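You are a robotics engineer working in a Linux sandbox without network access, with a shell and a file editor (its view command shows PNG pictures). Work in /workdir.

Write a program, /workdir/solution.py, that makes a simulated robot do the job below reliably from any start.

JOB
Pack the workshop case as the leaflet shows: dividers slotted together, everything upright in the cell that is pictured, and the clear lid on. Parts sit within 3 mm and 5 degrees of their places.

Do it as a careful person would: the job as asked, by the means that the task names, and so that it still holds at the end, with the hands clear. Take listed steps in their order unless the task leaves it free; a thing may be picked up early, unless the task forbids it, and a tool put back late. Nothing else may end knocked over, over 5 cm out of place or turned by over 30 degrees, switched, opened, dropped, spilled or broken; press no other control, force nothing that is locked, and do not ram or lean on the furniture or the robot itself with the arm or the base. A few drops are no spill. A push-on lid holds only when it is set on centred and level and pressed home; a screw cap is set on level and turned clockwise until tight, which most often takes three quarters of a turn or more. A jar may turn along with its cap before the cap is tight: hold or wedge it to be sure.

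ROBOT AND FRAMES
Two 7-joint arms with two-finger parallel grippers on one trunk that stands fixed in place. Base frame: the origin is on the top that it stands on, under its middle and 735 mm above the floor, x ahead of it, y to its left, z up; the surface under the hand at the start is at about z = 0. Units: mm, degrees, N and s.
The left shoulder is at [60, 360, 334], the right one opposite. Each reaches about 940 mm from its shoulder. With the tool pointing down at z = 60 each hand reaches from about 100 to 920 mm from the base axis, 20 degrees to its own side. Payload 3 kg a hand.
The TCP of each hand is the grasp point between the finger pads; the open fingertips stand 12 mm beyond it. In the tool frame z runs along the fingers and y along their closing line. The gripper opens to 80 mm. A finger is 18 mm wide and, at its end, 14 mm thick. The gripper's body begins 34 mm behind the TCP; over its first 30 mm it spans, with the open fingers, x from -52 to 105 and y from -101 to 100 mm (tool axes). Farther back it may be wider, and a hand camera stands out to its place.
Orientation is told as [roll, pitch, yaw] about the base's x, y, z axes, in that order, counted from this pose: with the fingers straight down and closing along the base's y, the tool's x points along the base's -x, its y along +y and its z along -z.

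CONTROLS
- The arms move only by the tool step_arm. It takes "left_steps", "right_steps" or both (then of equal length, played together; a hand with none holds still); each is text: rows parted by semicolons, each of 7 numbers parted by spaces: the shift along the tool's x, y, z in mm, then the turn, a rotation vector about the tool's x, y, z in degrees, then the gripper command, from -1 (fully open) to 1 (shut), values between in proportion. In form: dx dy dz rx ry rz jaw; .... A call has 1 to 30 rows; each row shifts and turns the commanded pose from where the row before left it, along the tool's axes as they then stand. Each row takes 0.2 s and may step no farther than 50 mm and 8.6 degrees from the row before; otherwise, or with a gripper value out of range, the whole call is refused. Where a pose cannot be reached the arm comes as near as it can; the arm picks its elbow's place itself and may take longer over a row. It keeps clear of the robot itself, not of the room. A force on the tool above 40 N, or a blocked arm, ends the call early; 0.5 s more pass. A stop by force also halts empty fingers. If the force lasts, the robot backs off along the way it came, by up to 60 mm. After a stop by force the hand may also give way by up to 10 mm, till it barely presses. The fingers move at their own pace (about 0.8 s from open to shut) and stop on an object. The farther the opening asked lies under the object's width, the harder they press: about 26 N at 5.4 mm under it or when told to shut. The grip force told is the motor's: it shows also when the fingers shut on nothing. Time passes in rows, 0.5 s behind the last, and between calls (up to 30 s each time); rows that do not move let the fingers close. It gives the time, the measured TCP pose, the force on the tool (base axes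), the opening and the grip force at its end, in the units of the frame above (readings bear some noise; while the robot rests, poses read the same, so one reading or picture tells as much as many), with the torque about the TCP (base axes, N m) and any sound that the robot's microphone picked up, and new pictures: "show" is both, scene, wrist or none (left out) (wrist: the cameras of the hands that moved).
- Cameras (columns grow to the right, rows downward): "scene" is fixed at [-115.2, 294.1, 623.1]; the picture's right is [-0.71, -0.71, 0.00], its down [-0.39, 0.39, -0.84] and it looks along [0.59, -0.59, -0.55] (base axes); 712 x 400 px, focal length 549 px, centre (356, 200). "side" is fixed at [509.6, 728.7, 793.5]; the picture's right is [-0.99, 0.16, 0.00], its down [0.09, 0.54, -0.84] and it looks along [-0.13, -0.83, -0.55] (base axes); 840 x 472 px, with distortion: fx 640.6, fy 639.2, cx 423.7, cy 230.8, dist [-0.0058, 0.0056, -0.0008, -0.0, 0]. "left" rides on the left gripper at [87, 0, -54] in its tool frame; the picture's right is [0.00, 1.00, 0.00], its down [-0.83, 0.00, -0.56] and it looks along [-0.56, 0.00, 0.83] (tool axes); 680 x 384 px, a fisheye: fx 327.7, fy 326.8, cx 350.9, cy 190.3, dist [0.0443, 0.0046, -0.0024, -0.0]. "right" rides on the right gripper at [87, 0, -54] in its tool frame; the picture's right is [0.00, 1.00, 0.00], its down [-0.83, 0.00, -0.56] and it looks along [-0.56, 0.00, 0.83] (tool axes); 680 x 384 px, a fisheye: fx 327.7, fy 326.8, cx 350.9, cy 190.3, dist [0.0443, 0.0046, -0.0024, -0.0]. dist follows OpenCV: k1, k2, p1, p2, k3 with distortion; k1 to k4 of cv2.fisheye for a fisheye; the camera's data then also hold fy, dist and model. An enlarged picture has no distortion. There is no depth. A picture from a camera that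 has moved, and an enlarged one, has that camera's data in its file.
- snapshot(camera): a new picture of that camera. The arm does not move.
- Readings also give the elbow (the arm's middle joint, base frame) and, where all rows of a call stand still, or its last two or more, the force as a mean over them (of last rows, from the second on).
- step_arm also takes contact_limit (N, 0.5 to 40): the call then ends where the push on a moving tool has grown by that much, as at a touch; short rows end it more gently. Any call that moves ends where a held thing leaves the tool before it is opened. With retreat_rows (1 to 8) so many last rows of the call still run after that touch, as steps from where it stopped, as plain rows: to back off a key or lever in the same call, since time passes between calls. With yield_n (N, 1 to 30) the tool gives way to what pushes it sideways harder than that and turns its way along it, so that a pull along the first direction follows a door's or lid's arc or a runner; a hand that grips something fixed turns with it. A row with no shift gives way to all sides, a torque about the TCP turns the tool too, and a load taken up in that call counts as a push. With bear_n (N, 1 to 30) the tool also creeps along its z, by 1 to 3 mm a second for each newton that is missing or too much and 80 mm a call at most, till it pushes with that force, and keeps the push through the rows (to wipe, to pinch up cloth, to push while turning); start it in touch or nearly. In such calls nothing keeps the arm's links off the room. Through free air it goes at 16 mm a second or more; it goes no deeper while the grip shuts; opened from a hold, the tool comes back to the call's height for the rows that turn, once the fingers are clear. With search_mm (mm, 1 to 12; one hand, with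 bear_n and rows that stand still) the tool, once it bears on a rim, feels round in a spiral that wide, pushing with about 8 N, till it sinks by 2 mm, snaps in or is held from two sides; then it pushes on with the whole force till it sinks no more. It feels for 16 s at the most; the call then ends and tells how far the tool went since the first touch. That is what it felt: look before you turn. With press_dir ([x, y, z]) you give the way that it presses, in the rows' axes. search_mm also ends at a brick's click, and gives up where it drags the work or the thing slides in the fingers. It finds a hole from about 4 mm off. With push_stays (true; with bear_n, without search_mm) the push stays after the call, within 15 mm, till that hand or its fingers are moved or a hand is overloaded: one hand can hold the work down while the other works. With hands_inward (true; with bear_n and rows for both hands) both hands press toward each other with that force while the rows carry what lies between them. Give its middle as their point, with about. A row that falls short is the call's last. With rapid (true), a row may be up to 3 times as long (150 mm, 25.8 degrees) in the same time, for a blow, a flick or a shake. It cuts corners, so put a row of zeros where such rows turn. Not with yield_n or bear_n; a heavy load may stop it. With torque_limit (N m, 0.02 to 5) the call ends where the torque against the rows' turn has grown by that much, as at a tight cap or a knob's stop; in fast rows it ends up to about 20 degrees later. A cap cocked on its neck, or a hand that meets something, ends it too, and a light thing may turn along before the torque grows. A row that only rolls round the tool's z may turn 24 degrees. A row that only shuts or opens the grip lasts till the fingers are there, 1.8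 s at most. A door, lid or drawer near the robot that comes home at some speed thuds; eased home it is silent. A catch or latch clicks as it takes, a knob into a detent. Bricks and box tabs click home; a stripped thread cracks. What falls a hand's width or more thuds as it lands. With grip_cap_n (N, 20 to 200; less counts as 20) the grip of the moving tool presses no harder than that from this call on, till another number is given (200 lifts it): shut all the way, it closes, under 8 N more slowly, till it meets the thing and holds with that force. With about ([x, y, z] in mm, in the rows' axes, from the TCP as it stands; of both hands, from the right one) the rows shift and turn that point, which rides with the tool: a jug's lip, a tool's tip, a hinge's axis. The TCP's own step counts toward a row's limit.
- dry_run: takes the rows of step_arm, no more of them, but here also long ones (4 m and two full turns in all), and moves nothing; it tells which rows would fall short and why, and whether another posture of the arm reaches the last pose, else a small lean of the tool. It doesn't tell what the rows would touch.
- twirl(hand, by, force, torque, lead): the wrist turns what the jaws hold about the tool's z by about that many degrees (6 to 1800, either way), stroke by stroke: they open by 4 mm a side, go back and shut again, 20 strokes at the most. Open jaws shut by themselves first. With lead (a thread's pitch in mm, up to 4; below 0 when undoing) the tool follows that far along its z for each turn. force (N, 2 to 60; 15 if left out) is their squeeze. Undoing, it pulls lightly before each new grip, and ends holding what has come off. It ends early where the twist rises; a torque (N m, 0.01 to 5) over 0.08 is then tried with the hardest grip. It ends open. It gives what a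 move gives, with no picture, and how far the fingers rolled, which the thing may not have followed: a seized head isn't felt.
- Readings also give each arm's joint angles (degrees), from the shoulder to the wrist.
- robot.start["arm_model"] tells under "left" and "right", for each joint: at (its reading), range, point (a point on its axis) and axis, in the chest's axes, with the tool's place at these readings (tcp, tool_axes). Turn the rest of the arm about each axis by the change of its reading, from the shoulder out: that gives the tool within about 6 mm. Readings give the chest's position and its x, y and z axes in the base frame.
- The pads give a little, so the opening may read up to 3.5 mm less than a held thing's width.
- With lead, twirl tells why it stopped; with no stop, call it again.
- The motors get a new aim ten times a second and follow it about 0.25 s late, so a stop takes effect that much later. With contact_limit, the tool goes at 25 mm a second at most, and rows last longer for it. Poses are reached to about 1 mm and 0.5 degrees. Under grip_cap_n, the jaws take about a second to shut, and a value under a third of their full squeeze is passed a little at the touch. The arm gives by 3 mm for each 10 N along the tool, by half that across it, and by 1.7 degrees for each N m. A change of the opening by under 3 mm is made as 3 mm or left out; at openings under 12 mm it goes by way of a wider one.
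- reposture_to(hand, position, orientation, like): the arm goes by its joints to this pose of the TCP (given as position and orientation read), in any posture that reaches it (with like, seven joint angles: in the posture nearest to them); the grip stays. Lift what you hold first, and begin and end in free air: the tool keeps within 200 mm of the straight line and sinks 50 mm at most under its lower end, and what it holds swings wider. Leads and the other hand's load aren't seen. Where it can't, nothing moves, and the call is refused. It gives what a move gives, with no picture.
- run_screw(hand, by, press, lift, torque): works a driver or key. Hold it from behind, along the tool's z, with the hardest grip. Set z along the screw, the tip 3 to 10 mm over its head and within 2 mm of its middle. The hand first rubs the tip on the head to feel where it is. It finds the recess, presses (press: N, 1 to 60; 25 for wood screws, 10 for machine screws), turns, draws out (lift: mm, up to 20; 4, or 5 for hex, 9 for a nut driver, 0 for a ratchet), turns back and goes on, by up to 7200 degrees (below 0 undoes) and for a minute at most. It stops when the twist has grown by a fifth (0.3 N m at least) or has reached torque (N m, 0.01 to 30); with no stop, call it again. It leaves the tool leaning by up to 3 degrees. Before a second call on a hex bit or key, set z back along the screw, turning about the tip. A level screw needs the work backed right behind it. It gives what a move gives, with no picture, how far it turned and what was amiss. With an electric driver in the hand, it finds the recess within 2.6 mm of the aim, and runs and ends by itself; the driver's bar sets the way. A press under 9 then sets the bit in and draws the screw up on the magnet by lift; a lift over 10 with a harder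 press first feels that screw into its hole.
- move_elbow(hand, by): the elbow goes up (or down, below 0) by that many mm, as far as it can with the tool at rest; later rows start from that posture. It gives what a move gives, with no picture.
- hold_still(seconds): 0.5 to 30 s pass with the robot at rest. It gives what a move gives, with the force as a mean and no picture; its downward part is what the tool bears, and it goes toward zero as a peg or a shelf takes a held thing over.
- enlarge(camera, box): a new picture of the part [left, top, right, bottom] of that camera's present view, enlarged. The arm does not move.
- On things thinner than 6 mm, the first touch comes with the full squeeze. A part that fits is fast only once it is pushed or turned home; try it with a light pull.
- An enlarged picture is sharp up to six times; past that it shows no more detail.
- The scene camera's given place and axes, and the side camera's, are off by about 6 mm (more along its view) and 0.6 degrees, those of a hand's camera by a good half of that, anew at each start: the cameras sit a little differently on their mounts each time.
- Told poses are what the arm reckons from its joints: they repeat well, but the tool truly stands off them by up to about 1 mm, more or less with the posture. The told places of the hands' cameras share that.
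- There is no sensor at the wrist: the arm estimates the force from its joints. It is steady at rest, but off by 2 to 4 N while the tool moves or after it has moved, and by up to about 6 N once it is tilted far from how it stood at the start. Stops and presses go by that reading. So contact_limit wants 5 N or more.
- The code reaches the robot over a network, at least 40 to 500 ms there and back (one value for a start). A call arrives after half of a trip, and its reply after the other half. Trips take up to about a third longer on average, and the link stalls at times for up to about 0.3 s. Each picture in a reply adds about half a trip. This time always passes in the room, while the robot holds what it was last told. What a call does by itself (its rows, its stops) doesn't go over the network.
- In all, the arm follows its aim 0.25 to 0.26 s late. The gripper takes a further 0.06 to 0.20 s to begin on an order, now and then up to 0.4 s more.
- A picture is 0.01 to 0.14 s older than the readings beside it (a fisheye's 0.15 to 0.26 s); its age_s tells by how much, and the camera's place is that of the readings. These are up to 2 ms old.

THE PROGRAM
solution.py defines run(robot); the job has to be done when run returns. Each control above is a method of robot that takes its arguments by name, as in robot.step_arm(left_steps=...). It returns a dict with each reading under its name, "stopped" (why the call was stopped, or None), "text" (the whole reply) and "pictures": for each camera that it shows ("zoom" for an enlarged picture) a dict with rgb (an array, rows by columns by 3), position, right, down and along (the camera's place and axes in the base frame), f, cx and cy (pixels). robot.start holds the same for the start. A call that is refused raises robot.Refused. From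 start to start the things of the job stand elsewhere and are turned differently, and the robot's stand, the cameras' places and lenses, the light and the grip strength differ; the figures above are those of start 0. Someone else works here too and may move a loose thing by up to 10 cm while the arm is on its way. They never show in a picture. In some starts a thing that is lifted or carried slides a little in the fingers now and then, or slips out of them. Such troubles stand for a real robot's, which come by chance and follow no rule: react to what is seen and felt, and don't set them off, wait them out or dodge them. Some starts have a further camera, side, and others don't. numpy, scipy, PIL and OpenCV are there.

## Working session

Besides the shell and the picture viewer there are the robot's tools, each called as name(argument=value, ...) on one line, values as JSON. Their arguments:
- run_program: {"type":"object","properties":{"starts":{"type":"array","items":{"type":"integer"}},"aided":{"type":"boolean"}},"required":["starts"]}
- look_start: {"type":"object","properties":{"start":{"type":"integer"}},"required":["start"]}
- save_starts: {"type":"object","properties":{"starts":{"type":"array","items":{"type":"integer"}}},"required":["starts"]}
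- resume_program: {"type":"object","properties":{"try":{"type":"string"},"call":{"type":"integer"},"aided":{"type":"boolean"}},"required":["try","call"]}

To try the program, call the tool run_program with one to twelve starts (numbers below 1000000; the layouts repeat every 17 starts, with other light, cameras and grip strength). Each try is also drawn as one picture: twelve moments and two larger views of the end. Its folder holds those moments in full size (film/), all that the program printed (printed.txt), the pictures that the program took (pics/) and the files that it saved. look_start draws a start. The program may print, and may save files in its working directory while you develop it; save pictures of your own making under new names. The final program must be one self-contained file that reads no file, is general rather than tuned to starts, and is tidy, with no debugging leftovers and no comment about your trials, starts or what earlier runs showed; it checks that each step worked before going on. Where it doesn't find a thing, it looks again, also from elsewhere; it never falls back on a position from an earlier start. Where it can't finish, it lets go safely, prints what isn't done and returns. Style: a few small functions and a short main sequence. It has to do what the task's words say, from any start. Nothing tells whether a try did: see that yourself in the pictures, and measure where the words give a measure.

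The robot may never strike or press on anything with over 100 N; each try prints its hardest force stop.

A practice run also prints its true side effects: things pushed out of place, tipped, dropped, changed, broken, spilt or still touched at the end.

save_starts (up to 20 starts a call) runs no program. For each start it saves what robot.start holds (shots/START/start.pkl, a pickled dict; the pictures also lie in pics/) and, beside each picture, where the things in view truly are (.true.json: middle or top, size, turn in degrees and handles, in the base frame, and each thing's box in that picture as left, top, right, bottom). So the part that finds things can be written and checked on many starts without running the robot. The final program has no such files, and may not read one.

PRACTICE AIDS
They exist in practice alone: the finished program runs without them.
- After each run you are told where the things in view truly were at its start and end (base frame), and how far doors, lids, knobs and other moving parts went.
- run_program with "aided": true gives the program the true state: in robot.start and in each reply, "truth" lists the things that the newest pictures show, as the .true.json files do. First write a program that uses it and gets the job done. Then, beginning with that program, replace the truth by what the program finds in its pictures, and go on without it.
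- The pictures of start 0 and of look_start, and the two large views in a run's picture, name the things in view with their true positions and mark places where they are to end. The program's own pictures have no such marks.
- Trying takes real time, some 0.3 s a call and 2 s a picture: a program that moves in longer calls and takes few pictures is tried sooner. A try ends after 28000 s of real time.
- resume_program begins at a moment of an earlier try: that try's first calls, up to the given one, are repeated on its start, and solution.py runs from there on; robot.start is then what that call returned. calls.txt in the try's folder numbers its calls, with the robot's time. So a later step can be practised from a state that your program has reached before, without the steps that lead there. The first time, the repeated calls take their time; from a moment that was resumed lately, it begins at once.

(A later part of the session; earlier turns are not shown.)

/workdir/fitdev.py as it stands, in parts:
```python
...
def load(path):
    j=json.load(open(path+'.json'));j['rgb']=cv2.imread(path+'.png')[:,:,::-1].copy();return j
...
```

```bash
cd /workdir && cat mk.sh && cat src/1_things.py src/2_vision.py
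```

```text
#!/bin/bash
cd /workdir; cat src/[1-5]_*.py > solution.py; [ "$1" = final ] || cat src/9_debug.py >> solution.py; python3 -m py_compile solution.py; wc -l solution.py
"""Pack the workshop case as its leaflet shows.

Lengths are in mm, angles in degrees, poses are 4x4 matrices in the base frame.
Things are found by fitting their outlines to pictures from the hand cameras.
"""
from collections import namedtuple
from itertools import product

import cv2
import numpy as np
from numpy.linalg import inv, norm
from scipy import fft
from scipy.ndimage import gaussian_filter1d
from scipy.optimize import least_squares
from scipy.spatial.transform import Rotation

BOARD = 8           # height of the work board
CASE_DEPTH = 28     # from the case's rim down to its floor
PITCH = 56          # from one cell to the next
DOWN = np.diag([-1., 1., -1., 1.])


class Trouble(Exception):
    """A step did not work."""


# ---------------------------------------------------------------- geometry

def frame(x=0, y=0, z=0, roll=0, lean=0, yaw=0):
    pose = np.eye(4)
    pose[:3, :3] = Rotation.from_euler('xyz', [roll, lean, yaw], degrees=True).as_matrix()
    pose[:3, 3] = x, y, z
    return pose


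def figures(pose):
    """The six numbers from which frame() builds this pose."""
    return np.r_[pose[:3, 3], Rotation.from_matrix(pose[:3, :3]).as_euler('xyz', degrees=True)]


def apply(pose, points):
    return points @ np.swapaxes(pose[..., :3, :3], -1, -2) + pose[..., None, :3, 3]


def raised(pose, by):
    return frame(z=by) @ pose


# ---------------------------------------------------------------- things

def line(start, end, normal, count):
    """Points of an edge, each with the direction that leads off the thing's face."""
    share = (np.arange(count)[:, None] + .5) / count
    return np.c_[(1 - share) * start + share * end, np.tile(normal, (count, 1))]


def rectangle(length, width, x=0, z=0, out=1, spacing=3):
    a, b = length / 2, width / 2
    along, across = max(3, int(length / spacing)), max(3, int(width / spacing))
    keep = min(a - 1.5, a * .95), max(b - 1.5, b * .5)
    return np.vstack([edge for s in (-1, 1) for edge in (
        line((x - keep[0], s * b, z), (x + keep[0], s * b, z), (0, s * out, 0), along),
        line((x + s * a, -keep[1], z), (x + s * a, keep[1], z), (s * out, 0, 0), across))])


def circle(diameter, out=1, start=0, end=360):
    angle = np.radians(np.arange(start + 3, end, 6))
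    radial = np.c_[np.cos(angle), np.sin(angle), 0 * angle]
    return np.c_[radial * diameter / 2, radial * out]


def hue(degrees, saturation):
    """A tint: turns a picture into a map in which faces of this colour are bright."""
    def tint(rgb):
        h, s, v = cv2.split(cv2.cvtColor(rgb, cv2.COLOR_RGB2HSV))
        off = np.abs((h - degrees + 180) % 360 - 180)
        return v * np.clip(2 - off / 14, 0, 1) * np.clip(5 * s / saturation - 3, 0, 1)
    return tint


def blend(*weights):
    return lambda rgb: rgb @ np.float32(weights)


class Thing:
    """A rigid thing. Its pose is the middle of its top, with x along its length.

    blocks: its solid parts as (x, y, length, width, top, corner radius, slope).
    symmetry: the least turn after which it is the same again.
    """

    def __init__(self, name, size, tint, edges, symmetry, blocks=None, offsets=(0,), depths=(12,)):
        self.name, self.size, self.tint, self.edges = name, size, tint, edges
        self.symmetry, self.round = symmetry, symmetry < 90
        self.blocks = blocks or [(0, 0, *size[:2], 0, size[0] / 2 * self.round, 0)]
        self.offsets, self.depths = offsets, depths
        self.width = self.blocks[0][3]
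        self.pose = None
        self.place = None

    def corners(self, margin=0):
        """The corners of the top, in the thing's own frame."""
        return np.array([(x * (self.size[0] / 2 + margin), y * (self.size[1] / 2 + margin), self.edges[:, 2].min())
                         for x, y in product((-1, 1), repeat=2)])


def cell(column, row, top):
    """A pose in the case: columns count from the left, row 1 is the far one, -1 the near one."""
    return frame((column - 1.5) * PITCH, row * PITCH / 2, top - CASE_DEPTH)


def make_case():
    rim = np.vstack([rectangle(232.9, 120.8), rectangle(221, 109, out=-1)])
    walls = [wall for s in (-1, 1) for wall in (
        (0, s * 59.5, 241, 10, 0, 0, 0), (s * 115.5, 0, 10, 129, 0, 0, 0))]
    return Thing('case', (241, 129, 34), blend(1, .3, -.3), rim, 180, walls)


def make_parts():
    """What goes into the case, in the leaflet's order, each with its place in the case."""
    def divider(name, length, pieces, offsets):
        edges = np.vstack([rectangle(b - a, 3, (a + b) / 2, spacing=1.5) for a, b in pieces])
        return Thing(name, (length, 3, 28), blend(1, .3, -.3), edges, 180, None, offsets, (16,))

    def cube(name, tint):
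        return Thing(name, (50, 50, 46), tint, rectangle(50, 50), 90, None, (0, 8, -8))

    def tub(name, tint):
        return Thing(name, (50, 50, 45), tint, circle(50), 15)

    def roll(name, tint):
        edges = np.vstack([circle(49.6), circle(28.5, out=-1)[::2]])
        return Thing(name, (50, 50, 22), tint, edges, 15, depths=(8,))

    notched = [(-113, -58.5), (-53.5, -2.5), (2.5, 53.5), (58.5, 113)]
    across = np.array([np.cos(np.radians(198)), np.sin(np.radians(198)), 0])
    dial = np.vstack([circle(40), circle(33.4, -1, 96, 192), line((0, 5, 0), (0, 15, 0), (-1, 0, 0), 15),
                      line(5 * across, 15 * across, np.cross(across, (0, 0, 1)), 15)])
    outline = np.vstack([rectangle(80, 14, spacing=1.5), rectangle(241, 129, z=-24, out=-1, spacing=5)])
    lid = Thing('lid', (241, 129, 57), blend(0, -.3, -.7), outline, 180,
                [(0, 0, 80, 14, 0, 0, 0), (0, 0, 241, 129, -24, 0, 0)], (0, 14, 28), (18,))
    plan = [
        (divider('long divider', 226, notched, (28,)), frame()),
        *[(divider('short divider', 114, [(-57, 57)], (24, 30, -28)), frame(x, yaw=90))
          for x in (-PITCH, 0, PITCH)],
        (cube('pink cube', hue(320, .3)), cell(0, 1, 46)),
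        (cube('yellow cube', hue(57, .65)), cell(1, 1, 46)),
        (cube('green cube', hue(147, .68)), cell(2, 1, 46)),
        (cube('blue cube', hue(223, .72)), cell(3, 1, 46)),
        (Thing('timer', (50, 50, 40), blend(0, .5, .5), dial, 360, None, (0, 8, -8)), cell(1, -1, 40)),
        (tub('pin tub', hue(26, .66)), cell(0, -1, 45)),
        (roll('red roll', hue(358, .55)), cell(2, -1, 22)),
        (tub('magnet tub', hue(262, .42)), cell(3, -1, 45)),
        (roll('green roll', hue(147, .68)), cell(2, -1, 44)),
        (lid, frame(z=49))]
    for part, place in plan:
        part.place = place
    return [part for part, _ in plan]


def make_leaflet():
    """The leaflet leans back from its foot, whose middle is its pose; x leads away from the robot."""
    slope, edges = np.tan(np.radians(70)), []
    for inset, out in ((0, 1), (7, -1), (9, 1)):    # the paper's edge and both sides of a printed line
        edges.append(line((inset / slope, -200, inset), (inset / slope, 200, inset), (-out, 0, 0), 50))
        for z, s in product((25, 55, 85), (-1, 1)):
            y = s * (210 - inset)
            edges.append(line((z / slope - 6, y, z), (z / slope + 6, y, z), (0, s * out, 0), 8))
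    return Thing('leaflet', (0, 420, -BOARD), blend(1, .5, -.5), np.vstack(edges), 360,
                 [(51, 0, 102, 420, 140, 0, slope), (152, 0, 100, 420, 280, 0, 0)])


def make_room():
    """What never moves: the wall, the right arm's pedestal and the workplace next to this one."""
    room = Thing('room', (0, 0, 0), None, None, 360, [
        (400, 0, 1000, 1600, BOARD, 0, 0), (400, -800, 1000, 200, 2000, 0, 0),
        (60, -360, 160, 160, 500, 80, 0), (400, 213, 500, 400, 115, 0, 0)])
    room.pose = frame()
    return room


# ---------------------------------------------------------------- vision

def camera_pose(picture):
    pose = frame(*picture['position'])
    axes = np.c_[picture['right'], picture['down'], picture['along']]
    pose[:3, :3] = Rotation.from_matrix(axes).as_matrix()
    return pose


class View:
    """A picture without distortion, and where its camera stood."""

    def __init__(self, picture, mount):
        self.camera = camera_pose(picture) @ mount
        self.rgb = cv2.GaussianBlur(np.float32(picture['rgb']) / 255, (0, 0), .6)
        self.f, self.centre = picture['f'], np.array([picture['cx'], picture['cy']])

    def project(self, points):
        """The pixels of these points, and how many pixels a millimetre spans there."""
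        local = (points - self.camera[:3, 3]) @ self.camera[:3, :3]
        scale = self.f / np.maximum(local[..., 2], 1)
        return self.centre + local[..., :2] * scale[..., None], scale

    def shows(self, pixels):
        return np.all((pixels > 4) & (pixels < np.array(self.rgb.shape[1::-1]) - 5), axis=-1)

    def edges(self, thing, pose, window):
        """Near each edge point of the thing: the innermost place where its tint falls off."""
        points, normals = apply(pose, thing.edges[:, :3]), thing.edges[:, 3:] @ pose[:3, :3].T
        pixels, scale = self.project(points)
        along = self.project(points + np.cross(pose[:3, 2], normals))[0] - pixels
        along /= norm(along, axis=1, keepdims=True) + 1e-9
        across = along[:, ::-1] * (1, -1)
        across *= np.sign(np.sum((self.project(points + normals)[0] - pixels) * across, 1))[:, None]
        limit = np.clip(window * scale, 1.5, 40)
        steps = np.arange(-limit.max() - 4, limit.max() + 4, .5)
        tint = thing.tint(self.rgb)
        probes = pixels[:, None] + steps[:, None] * across[:, None]
        profile = np.mean([sample(tint, probes + k * along[:, None]) for k in (-1.5, 0, 1.5)], 0)
        fall = -gaussian_filter1d(profile, 1.6, axis=1, order=1)
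        before, here, after = fall[:, :-2], fall[:, 1:-1], fall[:, 2:]
        peak = (here >= before) & (here > after) & (np.abs(steps[1:-1]) < limit[:, None])
        peak &= (here > .002) & (here > .35 * np.max(here * peak, axis=1, keepdims=True))
        first = np.arange(len(points)), peak.argmax(1)
        bend = np.minimum((before - 2 * here + after)[first], -1e-9)
        offset = steps[1:-1][first[1]] + .25 * (before - after)[first] / bend
        seen = self.shows(pixels)
        return pixels + offset[:, None] * across, across, seen & peak.any(1), seen


def sample(image, pixels):
    return cv2.remap(image, np.float32(pixels), None, cv2.INTER_LINEAR, borderMode=cv2.BORDER_REPLICATE)


def fit(views, thing, pose, slack, window=4):
    """Fit the thing's edges, starting from pose; slack tells how far each of its figures may be off.

    Returns the pose and the share of the edge points in view that agree with it.
    """
    change, slack = np.zeros(7), np.r_[slack, .3]
    for window in (window, max(window / 2, 1.4), 1.2, .8):
        found = [view.edges(thing, pose @ frame(*change[:6]), window) for view in views]

        def gaps(change):
            points = apply(pose @ frame(*change[:6]), thing.edges[:, :3])
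            parts = []
            for view, (pixels, across, hit, _) in zip(views, found):
                expected, scale = view.project(points[hit])
                gap = np.sum((expected - pixels[hit]) * across[hit], 1) + change[6]
                parts.append(gap / np.minimum(scale, 3))
            return np.concatenate(parts)

        def misfit(change):
            gap = gaps(change) * 5 / window
            return np.r_[np.sign(gap) * np.sqrt(np.log1p(gap ** 2)), 2 * change / slack]

        change = least_squares(misfit, change, x_scale=slack, method='lm', max_nfev=150).x
    seen = max(sum(f[3].sum() for f in found), len(thing.edges) / 3)
    return pose @ frame(*change[:6]), np.sum(np.abs(gaps(change)) < .5) / seen


def depth_inside(block, pose, points):
    """How far the points lie inside a block's outline, and how high its top is at each."""
    x, y, length, width, top, radius, slope = block
    yaw = np.arctan2(pose[1, 0], pose[0, 0])
    dx, dy = points[..., 0] - pose[0, 3], points[..., 1] - pose[1, 3]
    u, v = dx * np.cos(yaw) + dy * np.sin(yaw) - x, dy * np.cos(yaw) - dx * np.sin(yaw) - y
    outside = np.hypot(np.maximum(np.abs(u) - length / 2 + radius, 0),
                       np.maximum(np.abs(v) - width / 2 + radius, 0))
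    return radius - outside, pose[2, 3] + top + slope * u


def outline_field(views, thing, grid, others):
    """The direction, as a complex number, in which the thing's tint falls off on a level grid."""
    field, nearest = np.zeros(grid.shape[:2], np.complex64), np.full(grid.shape[:2], np.inf)
    for view in views:
        pixels = view.project(grid)[0]
        plan = cv2.GaussianBlur(sample(thing.tint(view.rgb), pixels), (0, 0), .8)
        dx, dy = np.gradient(-plan)
        distance = norm(grid - view.camera[:3, 3], axis=-1)
        better = view.shows(pixels) & (distance < nearest)
        field[better] = ((dx + 1j * dy) / (np.hypot(dx, dy) + .015))[better]
        nearest[better] = distance[better]
    for other in others:
        field[depth_inside((0, 0, *other.size[:2], 0, 0, 0), other.pose, grid)[0] > -3] = 0
    return field


def search(views, thing, middle, span, others=(), yaws=None, top=None):
    """The level pose within span of the middle at which the thing's outline matches best."""
    radius = norm(thing.edges[:, :2], axis=1).max()
    if yaws is None:
        yaws = [0] if thing.round else np.arange(0, thing.symmetry, min(5, 90 / radius))
    top = BOARD + thing.size[2] if top is None else top
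    span = np.broadcast_to(span, 2).astype(int)
    xs, ys = (m + fft.ifftshift(np.arange(n) - n // 2) for m, n in
              zip(middle, [fft.next_fast_len(int(2 * (s + radius + 3))) for s in span]))
    spectra = {}
    for z in np.unique(thing.edges[:, 2]):
        grid = np.stack(np.meshgrid(np.sort(xs), np.sort(ys), top + z, indexing='ij'), -1)[:, :, 0]
        spectra[z] = fft.fft2(fft.ifftshift(outline_field(views, thing, grid, others)))
    allowed = np.outer(np.abs(xs - middle[0]) <= span[0], np.abs(ys - middle[1]) <= span[1])
    best, pose = -np.inf, None
    for yaw in yaws:
        total = 0
        for z, spectrum in spectra.items():
            edges = thing.edges[thing.edges[:, 2] == z]
            points, normals = (edges[:, [0, 3]] + 1j * edges[:, [1, 4]]).T * np.exp(1j * np.radians(yaw))
            kernel = np.zeros_like(spectrum)
            np.add.at(kernel, (np.int_(points.real.round()), np.int_(points.imag.round())), normals)
            total = total + spectrum * fft.fft2(kernel).conj()
        score = fft.ifft2(total).real * allowed / len(thing.edges)
        i, j = np.unravel_index(score.argmax(), score.shape)
        if score[i, j] > best:
            best, pose = score[i, j], frame(xs[i], ys[j], top, yaw=yaw)
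    return pose, best
```

```bash
cd /workdir && cat src/3_arm.py src/4_plan.py
```

```text
# ---------------------------------------------------------------- arms

def hand_points():
    """Points on the hand in the tool frame: x, y, z, the finger they ride on, the room they need."""
    points = [(x, side * y, z, side, 1.5)
              for side, x, z in product((-1, 1), (-9, 0, 9), (12, 8, 4, 0, -6, -15, -25))
              for y in np.linspace(0, np.interp(z, (-25, -6), (26, 14)), 5)]
    shell = [(side * x, y, z) for side in (-1, 1) for x, z in ((19, -34), (30, -52), (30, -95), (20, -135))
             for y in np.linspace(-101, 101, 15)]
    shell += [(x, y, z) for x, z in ((-52, -45), (-52, -80), (-38, -45), (105, -58), (86, -41), (70, -62))
              for y in (-17, 0, 17)]
    shell += [(46 * np.cos(a), 46 * np.sin(a), z) for a in np.radians(range(0, 360, 45))
              for z in (-110, -170, -230, -280)]
    return np.vstack([points, np.c_[shell, np.tile((0, 4), (len(shell), 1))]])


HAND = hand_points()


def headroom(poses, gap, obstacles, caution=1):
    """How far the hand could sink from each of these poses before it comes too near to anything."""
    points = apply(poses, HAND[:, :3] + np.outer(HAND[:, 3], (0, gap / 2, 0)))
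    margin, room = HAND[:, 4] * caution, np.full(poses.shape[:-2], np.inf)
    for thing in obstacles:
        for block in thing.blocks:
            inside, top = depth_inside(block, thing.pose, points)
            over = np.where(inside > -margin, points[..., 2] - top - margin * (1 + block[-1]), np.inf)
            room = np.minimum(room, over.min(-1))
    return room


def rows_between(start, end, jaw, step):
    turn = Rotation.from_matrix(start[:3, :3].T @ end[:3, :3]).as_rotvec(degrees=True)
    shift = start[:3, :3].T @ (end[:3, 3] - start[:3, 3])
    count = max(1, int(np.ceil(max(norm(shift) / step, norm(turn) / 8))))
    back = [Rotation.from_rotvec(-turn * i / count, degrees=True) for i in range(count)]
    return [' '.join(f'{v:.3f}' for v in (*b.apply(shift) / count, *turn / count, jaw)) for b in back]


class Arm:
    def __init__(self, robot, side, shoulder, headings, rest, open_air, outlooks):
        self.robot, self.side, self.headings, self.outlooks = robot, side, headings, outlooks
        self.shoulder, self.rest, self.open_air = np.array(shoulder), np.array(rest), np.array(open_air)
        self.gap, self.mount, self.calibrated = 80, np.eye(4), False
        self.load = self.grip = None    # the thing held, and its pose in the tool frame
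        self.read(robot.start)
        self.lens = robot.start['pictures'][side]
        self.eye = inv(self.pose) @ camera_pose(self.lens)

    def read(self, reply):
        self.pose = frame(*reply[self.side + '_position'], *reply[self.side + '_orientation']) @ DOWN
        self.opening = reply[self.side + '_finger_gap']
        return reply.get('stopped')

    def heading(self, poses):
        """The way the hand leans, counted within the range that its wrist can turn."""
        yaw = np.degrees(np.arctan2(-poses[..., 0, 1], poses[..., 1, 1]))
        middle = np.mean(self.headings)
        return (yaw - middle + 180) % 360 - 180 + middle

    def reaches(self, poses):
        """Whether the wrist is neither too near to the shoulder for the elbow nor too far."""
        axis = poses[..., :3, 2]
        wrist = poses[..., :3, 3] - 207 * axis - self.shoulder
        along = np.sum(wrist * axis, -1)
        stretch = np.hypot(along, norm(wrist - along[..., None] * axis, axis=-1) - 88)
        heading = self.heading(poses)
        return (stretch > 218) & (stretch < 695) & (heading > self.headings[0]) & (heading < self.headings[1])

    def move(self, *poses, step=45, **limits):
        """Go straight from pose to pose. Returns why the arm stopped early, or None."""
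        poses = self.pose, *poses
        rows = [row for start, end in zip(poses, poses[1:])
                for row in rows_between(start, end, 1 - self.gap / 40, step)]
        for first in range(0, len(rows), 30):
            steps = {self.side + '_steps': ';'.join(rows[first:first + 30])}
            stopped = self.read(self.robot.step_arm(**steps, **limits))
            if stopped:
                return stopped

    def go(self, *poses):
        stopped = self.move(*poses)
        if stopped or norm(self.pose[:3, 3] - poses[-1][:3, 3]) > 6:
            raise Trouble(f'the {self.side} arm did not get where it should: {stopped}')

    def nearest_clear(self, pose, obstacles):
        """This pose, drawn toward open air until the arm reaches it and touches nothing."""
        for _ in range(60):
            if self.reaches(pose) and headroom(pose, self.opening, obstacles) > 0:
                break
            away = self.open_air - pose[:3, 3]
            pose = frame(*4 * away / (norm(away) + 1e-9)) @ pose
        return pose

    def travel(self, goal, obstacles, height=140):
        """Go up, over and down to the goal."""
        start, end = (np.r_[figures(p @ DOWN)[:5], self.heading(p)] for p in (self.pose, goal))
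        start[2], end[2] = max(start[2], height), max(end[2], height)
        count = 2 + int(max(norm((end - start)[:3]) / 44, norm((end - start)[3:]) / 7.5))
        way = [self.nearest_clear(frame(*spot) @ DOWN, obstacles) for spot in np.linspace(start, end, count)]
        self.go(raised(self.pose, np.clip(height - self.pose[2, 3], 0, 45)), *way,
                raised(goal, np.clip(height - goal[2, 3], 0, 25)), goal)

    def set_gap(self, gap):
        self.gap = gap
        self.move(self.pose)
        self.read(self.robot.hold_still(seconds=.5))

    def look(self, points):
        """An enlarged picture from the hand's camera that takes in these points."""
        self.read(self.robot.hold_still(seconds=.5))
        local = apply(inv(self.pose @ self.eye), points)
        angles = np.arctan2(local[:, :2], local[:, 2:])
        rows, columns = self.lens['rgb'].shape[:2]
        half = min(np.ptp(angles, axis=0).max() / 2 + .1, .9) * self.lens['f']
        middle = (self.lens['cx'], self.lens['cy']) + (angles.min(0) + angles.max(0)) / 2 * self.lens['f']
        u, v = np.clip(middle, (half, 10), (columns - half, rows - 10))
        box = [int(u - half), int(v - 10), int(u + half), int(v + 10)]
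        return View(self.robot.enlarge(camera=self.side, box=box)['pictures']['zoom'], self.mount)


# ---------------------------------------------------------------- planning

Plan = namedtuple('Plan', 'arm grip twist turn drop')


def grip_pose(lean, offset, depth):
    """The tool in a thing's frame, with the fingertips reaching depth below its top."""
    tip = 12 * np.cos(np.radians(lean)) + 9 * np.sin(np.radians(lean))
    return frame(offset, 0, tip - depth, lean=lean) @ DOWN


def plan_move(arms, thing, start, target, obstacles):
    """The easiest grip with which one arm can take the thing at start and leave it at the target.

    Returns the arm, the grip at the start, the pose in which the thing ends (the target, or one that
    looks the same) and how far above that it has to be let go; None if there is no such grip.
    """
    ways = np.array(list(product(range(0, 53, 4), thing.offsets, thing.depths)))
    grips = np.array([grip_pose(*way) for way in ways])
    yaws = np.arange(0, 360, min(thing.symmetry, 180 if thing.size[0] > 60 else 90))
    turns = np.array([frame(yaw=yaw) for yaw in yaws])
    twists = (0, -7, 7) if thing.size[0] < 60 and not thing.round else (0,)
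    takes = np.array([frame(yaw=twist) for twist in twists])[:, None, None] @ turns[:, None] @ grips
    picks, places = start @ takes, target @ turns[:, None] @ grips
    gap = thing.width

    pick_cost = np.where(headroom(picks, gap + 12, obstacles) > 0, np.abs(twists)[:, None, None], np.inf)
    pick_cost += 6 * (headroom(picks, gap + 12, obstacles, caution=2.5) < 0)
    drop = np.maximum(-headroom(places, gap + 7, obstacles), 0)
    limit = 1 if thing.size[0] > 60 else CASE_DEPTH + 4
    place_cost = np.where(drop < limit, .3 * drop, np.inf)
    place_cost += .25 * np.abs(ways[:, 0] - 16) + .15 * np.abs(ways[:, 1]) + 4 * (ways[:, 1] < 0)
    same = np.where((yaws[:, None] - yaws) % thing.symmetry == 0, 0, np.inf)

    best, plan = np.inf, None
    for rank, arm in enumerate(arms):
        def unreachable(poses, *heights):
            return np.where(np.all([arm.reaches(frame(z=h) @ poses) for h in heights], 0), 0, np.inf)

        cost = ((pick_cost + unreachable(picks, 0, 50))[:, :, None] + same[:, :, None] + 25 * rank
                + place_cost + unreachable(places, 0, 55)
                + .03 * np.abs(arm.heading(picks)[:, :, None] - arm.heading(places)))
        if cost.min() < best:
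            best, (twist, i, j, way) = cost.min(), np.unravel_index(cost.argmin(), cost.shape)
            plan = Plan(arm, turns[i] @ grips[way], twists[twist], turns[j] @ inv(turns[i]), drop[j, way])
    return plan
```

```bash
cd /workdir && cat src/5_job.py src/9_debug.py
```

```text
# ---------------------------------------------------------------- the job

STANDING = np.array([4, 4, .7, .15, .15, 4])    # how far the figures of a standing thing may be off


def apart(thing, a, b):
    """How far the thing's corners lie from each other in the two poses: sideways and in height."""
    points = thing.corners() * (not thing.round)
    gaps = apply(a, points) - apply(b, points)
    return norm(gaps[:, :2], axis=1).max(), np.abs(gaps[:, 2]).max()


def match(views, thing, others, span=None, slack=STANDING):
    """Find the thing within span of where it was last seen, or anywhere on the board."""
    if span is None:
        pose, score = search(views, thing, (350, -370), (210, 320), others)
    else:
        x, y, z, _, _, yaw = figures(thing.pose)
        step = min(3, 90 / norm(thing.size[:2]) * 2)
        yaws = [yaw] if thing.round else yaw + step * np.arange(-span // 4, span // 4 + 1)
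        pose, score = search(views, thing, (x, y), span, others, yaws, z)
    view = min(views, key=lambda v: norm(v.camera[:2, 3] - pose[:2, 3]))
    pose, support = fit([view], thing, pose, slack, 3)
    return pose if score > .35 and support > .4 else None


class Job:
    def __init__(self, robot):
        self.right = Arm(robot, 'right', (60, -360, 334), (-135, 135), (450, -560, 300), (420, -380, 230),
                         ((0, 16), (-55, 36), (55, 36)))
        self.left = Arm(robot, 'left', (60, 360, 334), (-275, 55), (400, 250, 360), (400, -150, 230),
                        ((-90, 4), (-180, 8), (-260, 28)))
        self.case, self.parts, self.leaflet, self.room = make_case(), make_parts(), make_leaflet(), make_room()
        self.packed = []

    def obstacles(self, *but):
        loads = self.left.load, self.right.load
        return [thing for thing in (self.room, self.leaflet, self.case, *self.parts)
                if thing.pose is not None and thing not in but + loads]

    def use(self, arm):
        """Get the other arm out of the way."""
        other = self.left if arm is self.right else self.right
        if norm(other.pose[:3, 3] - other.rest) > 10:
            yaw = -90 if other is self.left else 0
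            other.travel(frame(*other.rest, yaw=yaw) @ DOWN, self.obstacles())

    def set_case(self, pose):
        """Note where the case is, with its front toward the robot, and so where its contents are."""
        pose = pose if pose[0, 1] > 0 else pose @ frame(yaw=180)
        for part in self.packed:
            part.pose = pose @ inv(self.case.pose) @ part.pose
        self.case.pose = pose

    def overview(self, ys=(-540, -370, -200)):
        self.use(self.right)
        views = []
        for y in ys:
            self.right.travel(frame(425, y, 310, lean=28) @ DOWN, self.obstacles())
            views.append(self.right.look(np.array([(110, y - 230, 40), (590, y + 230, 40)])))
        return views

    def survey(self):
        """Look the whole board over and note where everything is."""
        views, found = self.overview(), []
        if self.leaflet.pose is None:
            self.leaflet.pose = search(views, self.leaflet, (550, -370), 80, (), np.arange(-15, 15, .5))[0]
        lost = []
        loose = [p for p in self.parts if p not in (*self.packed, self.left.load, self.right.load)]
        for span in (8, None):
            for thing in (lost if span is None else [self.case, *loose]):
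                pose = match(views, thing, found, span) if span is None or thing.pose is not None else None
                if pose is not None:
                    self.set_case(pose) if thing is self.case else setattr(thing, 'pose', pose)
                    found.append(thing)
                elif span:
                    lost.append(thing)
                else:
                    raise Trouble(f'the {thing.name} is not to be seen')

    def calibrate(self, arm):
        """Work out how the hand's camera sits from how it sees the case from three sides."""
        self.use(arm)
        seen = []
        for yaw, lean in arm.outlooks:
            pose = frame(*self.case.pose[:3, 3], 0, lean, yaw) @ DOWN
            pose = pose @ frame(*-apply(arm.eye, np.array([[0, 0, 230]]))[0])
            arm.travel(arm.nearest_clear(pose, self.obstacles()), self.obstacles())
            view = arm.look(apply(self.case.pose, self.case.corners(15)))
            pose = match([view], self.case, (), 16, np.array([5, 5, 5, 1, 1, 3]))
            if pose is None:
                raise Trouble('the case is not where it was')
            seen.append((view.camera, inv(view.camera) @ pose))

        def misfit(x):
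            case = frame(x[6], x[7], BOARD + self.case.size[2], yaw=x[8])
            errors = [figures(inv(case) @ camera @ frame(*x[:6]) @ pose) for camera, pose in seen]
            return np.r_[(errors / np.repeat((.4, .1), 3)).ravel(), x[:6] / np.repeat((4, .5), 3)]

        result = least_squares(misfit, np.r_[np.zeros(6), figures(pose)[[0, 1, 5]]])
        if np.abs(result.fun).max() > 5:
            raise Trouble('the views of the case do not agree')
        arm.mount, arm.calibrated = frame(*result.x[:6]), True
        return result

    def pick(self, part, plan):
        arm, grip = plan.arm, frame(yaw=plan.twist) @ plan.grip
        self.use(arm)
        arm.gap = part.width + 12
        arm.travel(raised(part.pose @ grip, 50), self.obstacles())
        view = arm.look(apply(part.pose, part.corners(12)))
        pose = match([view], part, (), 12)
        if pose is None or apart(part, pose, part.pose)[0] > 8:
            raise Trouble(f'the {part.name} is not where it was')
        part.pose = pose
        arm.go(raised(pose @ grip, part.depths[0] + 8))
        if arm.move(pose @ grip, step=5, contact_limit=6):
            raise Trouble(f'something is in the way of the {part.name}')
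        arm.set_gap(0)
        if not -4.5 < arm.opening - part.width < 2 or arm.opening < 1:
            raise Trouble(f'the fingers did not close on the {part.name}')
        arm.load, arm.grip = part, inv(arm.pose) @ pose @ frame(yaw=plan.twist)
        arm.grip[1, 3] = 0
        arm.go(raised(arm.pose, 50))

    def sight(self, arm, part):
        """Measure the case and the held part in one picture."""
        view = arm.look(apply(self.case.pose, self.case.corners()))
        pose = match([view], self.case, (), 8)
        if pose is None:
            raise Trouble('the case is not where it was')
        self.set_case(pose)
        slack = np.array([2, 2, 2, 1, 1, 2]) if part.size[0] < 60 else np.array([1.5, 1, .2, .05, .1, 1])
        pose, support = fit([view], part, arm.pose @ arm.grip, slack, 3)
        if support < .3:
            raise Trouble(f'the {part.name} is not seen in the hand')
        arm.grip = inv(arm.pose) @ pose
        return pose

    def put_in(self, part, plan):
        arm, place = plan.arm, part.place @ plan.turn
        entry = max(part.size[2] - place[2, 3] + 3, plan.drop)
        tolerance = .3 if part.width < 20 else .7

        def goal(lift):
            return raised(self.case.pose @ place, lift) @ inv(arm.grip)

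        arm.travel(goal(entry + 30), self.obstacles())
        self.sight(arm, part)
        for _ in range(5):
            arm.go(raised(goal(entry), 4) @ frame(yaw=1), goal(entry))
            held = self.sight(arm, part)
            if apart(part, held, self.case.pose @ place)[0] < tolerance:
                break
        sink = (arm.pose @ arm.grip)[2, 3] - (self.case.pose @ place)[2, 3] - plan.drop + (plan.drop == 0)
        arm.move(raised(arm.pose, -sink), step=5, contact_limit=6)
        left = (arm.pose @ arm.grip)[2, 3] - (self.case.pose @ place)[2, 3] - plan.drop
        if left > 4:
            raise Trouble(f'the {part.name} does not go in')
        self.release(arm)
        part.pose = self.case.pose @ place
        self.packed.append(part)
        view = arm.look(apply(self.case.pose, self.case.corners()))
        self.set_case(match([view], self.case, (), 8))
        fit([view], part, part.pose, np.array([2, 2, 3, 2, 2, 3]), 3)

    def release(self, arm):
        arm.set_gap(max(arm.load.width + 7, 14))
        arm.load = None
        arm.go(raised(arm.pose, 50))

    def put_aside(self, part, arms):
        """Where no one grip will do, set the part down on the way at a spot from which one will."""
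        obstacles, target = self.obstacles(part), self.case.pose @ part.place
        spots = [frame(x, y, BOARD + part.size[2], yaw=figures(self.case.pose)[5])
                 for x, y in product(range(250, 500, 20), range(-600, -240, 20))]
        for spot in sorted(spots, key=lambda s: norm(s[:2, 3] - part.pose[:2, 3])):
            outline = apply(spot, np.array(list(product(range(-36, 37, 6), range(-36, 37, 6), [0]))))
            if any(np.any((inside > -1) & (top > BOARD + 1)) for thing in obstacles for inside, top in
                   (depth_inside(block, thing.pose, outline) for block in thing.blocks)):
                continue
            plan = plan_move(arms, part, part.pose, spot, obstacles)
            if plan and plan.drop < 1 and plan_move(arms, part, spot, target, obstacles):
                self.pick(part, plan)
                arm, part.pose = plan.arm, spot @ plan.turn
                arm.travel(raised(part.pose, 30) @ inv(arm.grip), obstacles)
                arm.move(raised(part.pose, -2) @ inv(arm.grip), step=5, contact_limit=6)
                self.release(arm)
                return
        raise Trouble(f'no grip brings the {part.name} to its place')

    def pack(self, part):
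        arms = (self.left, self.right) if part.size[0] > 200 else (self.right, self.left)
        for _ in range(3):
            plan = plan_move(arms, part, part.pose, self.case.pose @ part.place, self.obstacles(part))
            if plan is None:
                self.put_aside(part, arms)
                continue
            if not plan.arm.calibrated:
                self.calibrate(plan.arm)
            try:
                self.pick(part, plan)
            except Trouble as trouble:
                print(trouble)
                self.survey()
                continue
            self.put_in(part, plan)
            return


def run(robot):
    job = Job(robot)
    job.set_case(match(job.overview([-370]), job.case, ()))
    job.calibrate(job.right)
    job.survey()
    for part in job.parts:
        job.pack(part)
    job.use(job.left), job.use(job.right)


# DEBUG
import pickle, time, traceback
np.set_printoptions(precision=2, suppress=True, linewidth=220)
LOG = []; TRUTH = {}; OUT = open('log.txt', 'w'); N = [0]; NOW = [0]; JOB = []
def say(*a): print(*a, file=OUT, flush=True)
TN = {'case': 'workshop case', 'lid': 'clear lid'}
def tr(thing, pose):
    w = TN.get(thing.name, thing.name).split()
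    c = [t for t in TRUTH.get('t', []) if w[0] in t['name'] and w[-1] in t['name']]
    if not c: return ''
    t = min(c, key=lambda t: norm(np.array(t['centre'][:2]) - pose[:2, 3]))
    return 'TRUE %s top %s yaw %s tilt %s' % (t['centre'][:2], t['foot_top_z'][1], t['yaw'], t['tilt'])
class Proxy:
    def __init__(s, r): s.r = r; s.start = r.start; s.Refused = r.Refused
    def __getattr__(s, n):
        def f(**k):
            r = getattr(s.r, n)(**k); N[0] += 1; NOW[0] = r.get('t', NOW[0])
            if r.get('truth') and r.get('pictures'):
                t = r['truth']; TRUTH['t'] = t['things'] if isinstance(t, dict) else t
            if r.get('stopped'): say('   !stop call', N[0], r['stopped'][:110])
            for key in r:
                if 'sound' in key or 'heard' in key: say('   !sound', key, r[key])
            return r
        return f
_fit = fit
def fit(views, thing, pose, slack, window=4):
    p, s = _fit(views, thing, pose, slack, window)
    LOG.append(dict(call=views[0].call, name=thing.name, camera=views[0].camera, start=pose, pose=p, slack=slack, support=s))
    if not QUIET[0]: say('   fit', views[0].call, thing.name, figures(p), 'd', figures(inv(pose) @ p), 'sup %.2f' % s, tr(thing, p))
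    return p, s
_search = search
def search(views, thing, *a, **k):
    p, s = _search(views, thing, *a, **k)
    if s < .6 and not QUIET[0]: say('   search', thing.name, figures(p)[[0, 1, 5]], '%.2f' % s)
    return p, s
QUIET = [0]
_look = Arm.look
def look(s, pts):
    v = _look(s, pts); v.call = N[0]; v.tool = s.pose
    np.savez_compressed('view%03d.npz' % N[0], rgb=np.uint8(v.rgb * 255 + .5), camera=v.camera, f=v.f, centre=v.centre, tool=s.pose)
    return v
Arm.look = look
def wrap(name, quiet=0):
    old = getattr(Job, name)
    def new(s, *a, **k):
        d = []
        for x in a:
            if isinstance(x, Thing): d.append(x.name)
            if isinstance(x, Arm): d.append('%s gap %.1f' % (x.side, x.opening))
            if isinstance(x, Plan):
                g = x.grip; d.append('%s yaw %.0f lean %.0f off %s twist %s turn %.0f drop %.1f' % (x.arm.side, x.arm.heading(a[0].pose @ g), figures(g @ DOWN)[4], g[:2, 3], x.twist, figures(x.turn)[5], x.drop))
        if name != 'sight': say('%s [call %d t %.0f]' % (name, N[0], NOW[0]), *d)
        QUIET[0] += quiet
        try: r = old(s, *a, **k)
        except Trouble as t: say('   TROUBLE in', name, t); raise
        finally: QUIET[0] -= quiet
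        if name == 'calibrate': say('   mount', r.x[:6], 'max res %.1f' % np.abs(r.fun).max())
        if name == 'survey': say('   ', '; '.join('%s %s' % (p.name[:8], figures(p.pose)[[0, 1, 5]].round(1)) for p in [s.leaflet, s.case] + s.parts if p not in s.packed))
        if name == 'sight': say('   -> rel', figures(inv(s.case.pose @ a[1].place) @ r), 'gap', a[0].opening)
        if name == 'release': pass
        return r
    setattr(Job, name, new)
for n_ in ('calibrate', 'pick', 'put_in', 'put_aside', 'release', 'sight'): wrap(n_)
wrap('survey', 1)
_run = run
def run(robot):
    t0 = time.time()
    try: _run(Proxy(robot))
    except Exception: say(traceback.format_exc()); print('EXC', traceback.format_exc()[-200:])
    finally: pickle.dump(LOG, open('log.pkl', 'wb')); say('END t', NOW[0], 'calls', N[0], 'real %.0f' % (time.time() - t0))
```

```bash
cd /workdir && tail -12 runs/013_start6/calls.txt | cut -c1-400; cat runs/013_start6/printed.txt | tail -20; ls runs/013_start6/pics | tail; python3 -c "
import numpy as np
from PIL import Image
d=np.load('runs/013_start6/view058.npz'); Image.fromarray(d['rgb']).resize((1020,1020)).save('v/a.png')"
```

```text
48 93.5 s hold_still
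49 93.7 s enlarge
50 94.9 s step_arm
51 96.0 s hold_still
52 96.2 s enlarge
53 97.4 s step_arm
54 98.5 s hold_still
55 98.7 s enlarge
56 99.9 s step_arm
57 101.0 s hold_still
58 101.2 s enlarge
59 103.4 s step_arm
EXC ry: r = old(s, *a, **k)
             ~~~^^^^^^^^^^^^
  File "solution.py", line 647, in put_in
    raise Trouble(f'the {part.name} does not go in')
<run_path>.Trouble: the long divider does not go in

058_zoom.json
058_zoom.png
062_zoom.json
062_zoom.png
065_zoom.json
065_zoom.png
069_zoom.json
069_zoom.png
072_zoom.json
072_zoom.png
```

View /workdir/v/a.png

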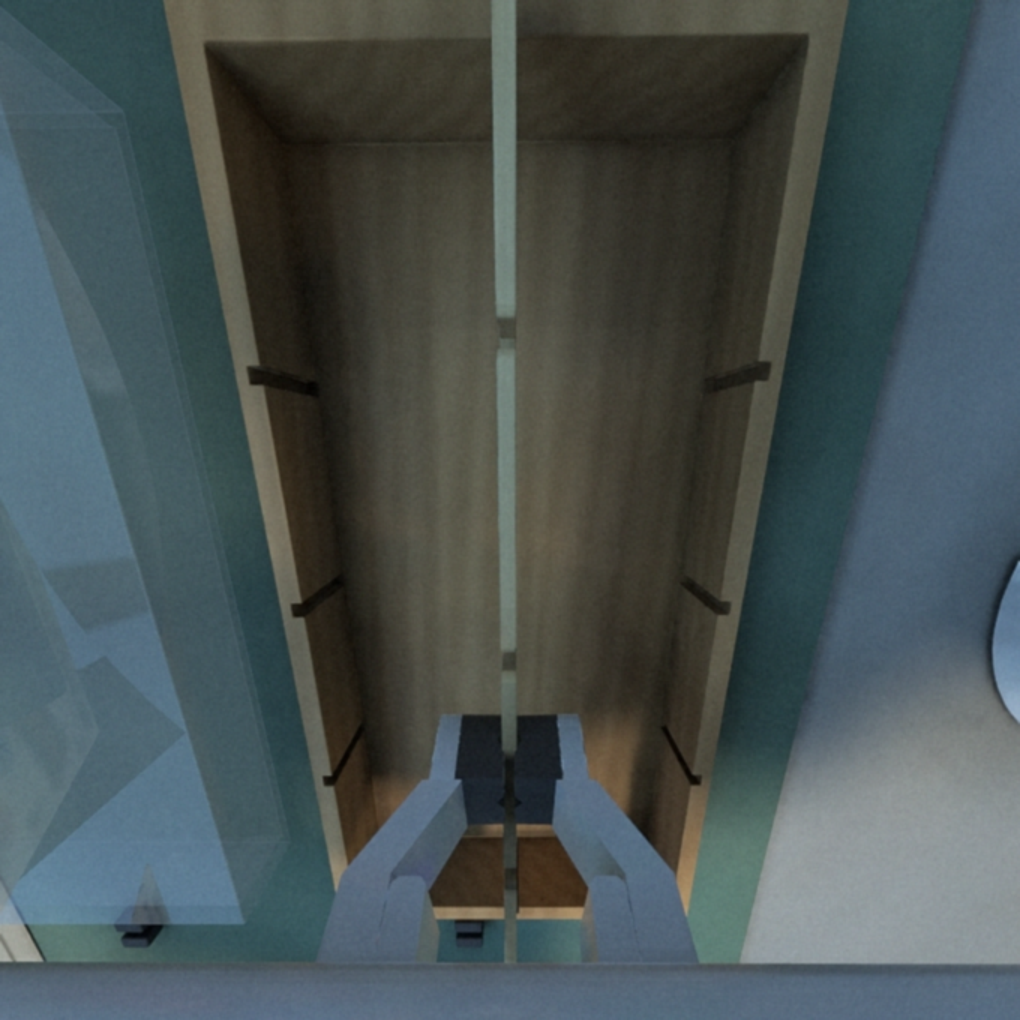

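View /workdir/runs/013_start6/film.png

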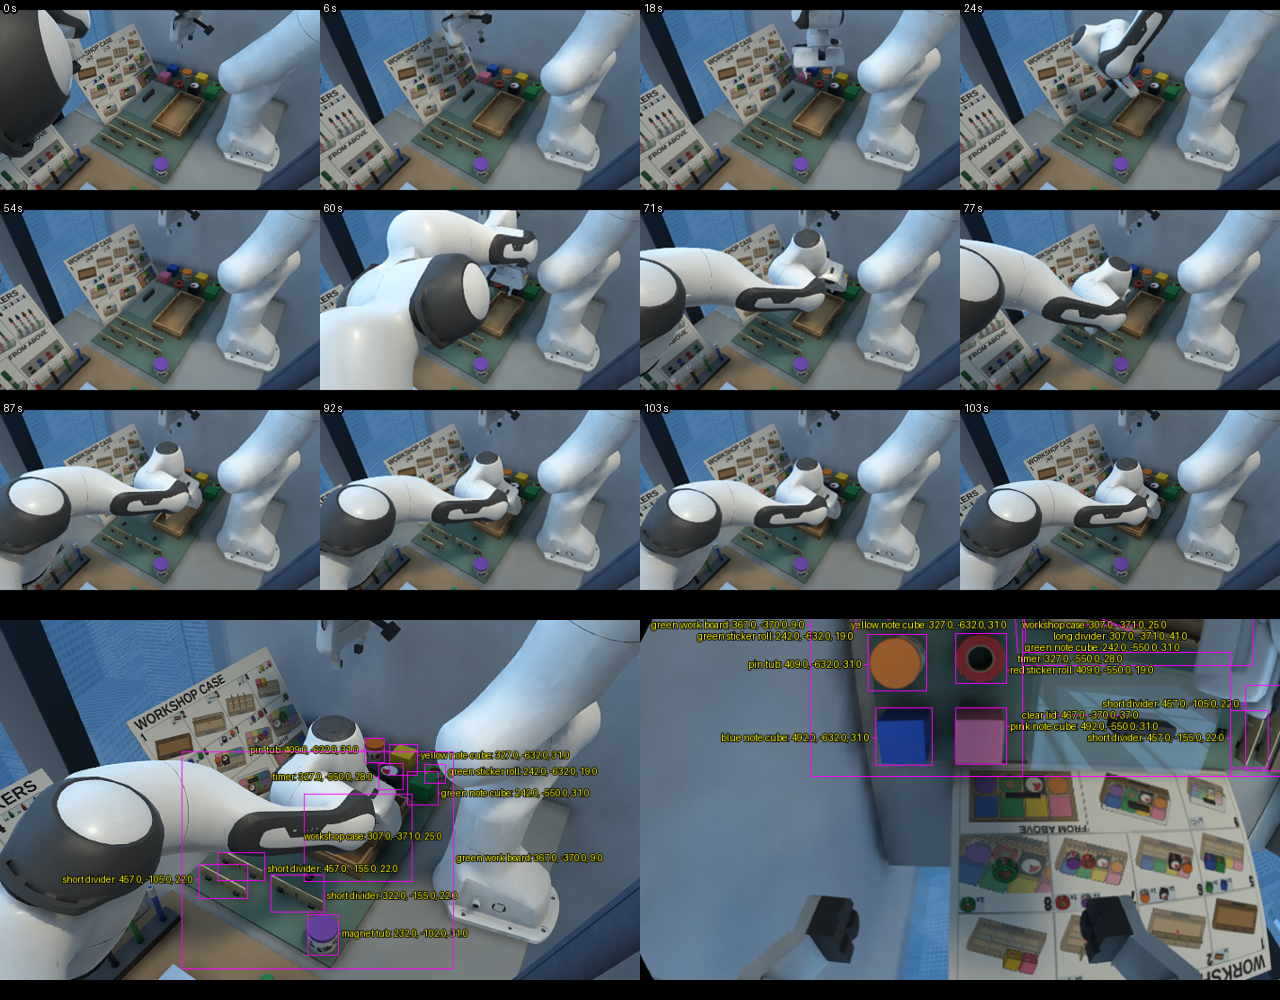

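```bash
cd /workdir && cat > solution.py <<'EOF'
import numpy as np
from scipy.spatial.transform import Rotation as R
np.set_printoptions(precision=2, suppress=True, linewidth=200)
OUT=open('log.txt','w')
def say(*a): print(*a,file=OUT,flush=True)
def M(v):
    m=np.eye(4); m[:3,:3]=R.from_rotvec(v[3:6],degrees=True).as_matrix(); m[:3,3]=v[:3]; return m
def V(m): return np.r_[m[:3,3],R.from_matrix(m[:3,:3]).as_rotvec(degrees=True)]
def P(r):
    m=np.eye(4); m[:3,:3]=R.from_euler('xyz',r['left_orientation'],degrees=True).as_matrix()@np.diag([-1,1,-1]); m[:3,3]=r['left_position']; return m
def run(robot):
    r=robot.step_arm(left_steps='0 0 -15 0 0 0 1'); r=robot.hold_still(seconds=1)
    p0=P(r); C=[np.eye(4)]
    def go(*ts,wait=.5,tag=''):
        rows=[]
        for t in ts:
            m=M(np.array(t,float)); rows.append(' '.join('%.4f'%x for x in V(np.linalg.inv(C[0])@m))+' 1'); C[0]=m
        r=robot.step_arm(left_steps=';'.join(rows)); a=V(np.linalg.inv(p0)@P(r))
        r=robot.hold_still(seconds=wait); b=V(np.linalg.inv(p0)@P(r))
        say(tag,'cmd',np.array(ts[-1],float),'| err',b-ts[-1],'| early',a-ts[-1], np.array(r['left_joint angles']))
    z=np.zeros(6)
    for i in range(4): go([0,0,-4,0,0,1],z,tag='A')
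    for i in range(4):
        t=np.array([.3,0,0,0,0,.2])*(1 if i%2==0 else 0); go(t+[0,0,-4,0,0,1],t,tag='A2')
    big=np.array([4,4,-12,2,2,3])
    for i in range(3): go(big,big,big/2,z,tag='B')
    for i in range(6):
        t=np.array([.3,.2,0,0,0,.1])*(i+1); go(t+big,t+big,t+big/2,t,tag='C')
    for i in range(3): go(z,wait=2,tag='D')
    for i in range(8):
        t=np.array([0,.25,0,0,0,0])*(i+1); go(t,tag='E')
    for i in range(8):
        t=np.array([0,2,0,0,0,0.])-np.array([0,.25,0,0,0,0])*(i+1); go(t,tag='F')
EOF
```

```text
(no output)
```

resume_program(try="013_start6", call=58, aided=true)

```text
start 6: the program ran to its end; ended at 187 s after 74 calls; force stops 0; side effects: case long is still touched; picture: runs/014_start6/film.png
truly, at the start (base frame, mm): workshop case middle [307.0, -370.0, 25.0], turned -90.0 degrees; long divider middle [402.0, -205.0, 22.0], turned 0.0 degrees; short divider middle [457.0, -155.0, 22.0], turned 0.0 degrees; short divider middle [457.0, -105.0, 22.0], turned 0.0 degrees; short divider middle [322.0, -155.0, 22.0], turned 0.0 degrees; pink note cube middle [492.0, -550.0, 31.0], turned -90.0 degrees; yellow note cube middle [327.0, -632.0, 31.0], turned -90.0 degrees; green note cube middle [242.0, -550.0, 31.0], turned -90.0 degrees; blue note cube middle [492.0, -632.0, 31.0], turned -90.0 degrees; pin tub middle [409.0, -632.0, 31.0], turned -90.0 degrees; timer middle [327.0, -550.0, 28.0], turned -90.0 degrees; magnet tub middle [232.0, -102.0, 31.0], turned -90.0 degrees; red sticker roll middle [409.0, -550.0, 19.0], turned -90.0 degrees; green sticker roll middle [242.0, -632.0, 19.0], turned -90.0 degrees; clear lid middle [467.0, -370.0, 37.0], turned -90.0 degrees; blue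 ink cartridge middle [487.0, 15.0, 60.0], turned -90.0 degrees
truly, at the end (base frame, mm): workshop case middle [307.0, -370.0, 25.0], turned -90.0 degrees; long divider middle [306.0, -367.0, 74.0], turned -90.0 degrees; short divider middle [457.0, -155.0, 22.0], turned 0.0 degrees; short divider middle [457.0, -105.0, 22.0], turned 0.0 degrees; short divider middle [322.0, -155.0, 22.0], turned 0.0 degrees; pink note cube middle [492.0, -550.0, 31.0], turned -90.0 degrees; yellow note cube middle [327.0, -632.0, 31.0], turned -90.0 degrees; green note cube middle [242.0, -550.0, 31.0], turned -90.0 degrees; blue note cube middle [492.0, -632.0, 31.0], turned -90.0 degrees; pin tub middle [409.0, -632.0, 31.0], turned -90.0 degrees; timer middle [327.0, -550.0, 28.0], turned -90.0 degrees; magnet tub middle [232.0, -102.0, 31.0], turned -90.0 degrees; red sticker roll middle [409.0, -550.0, 19.0], turned -90.0 degrees; green sticker roll middle [242.0, -632.0, 19.0], turned -90.0 degrees; clear lid middle [467.0, -370.0, 37.0], turned -90.0 degrees; green work board middle [367.0, -370.0, 9.0], turned -90.0 degrees
```

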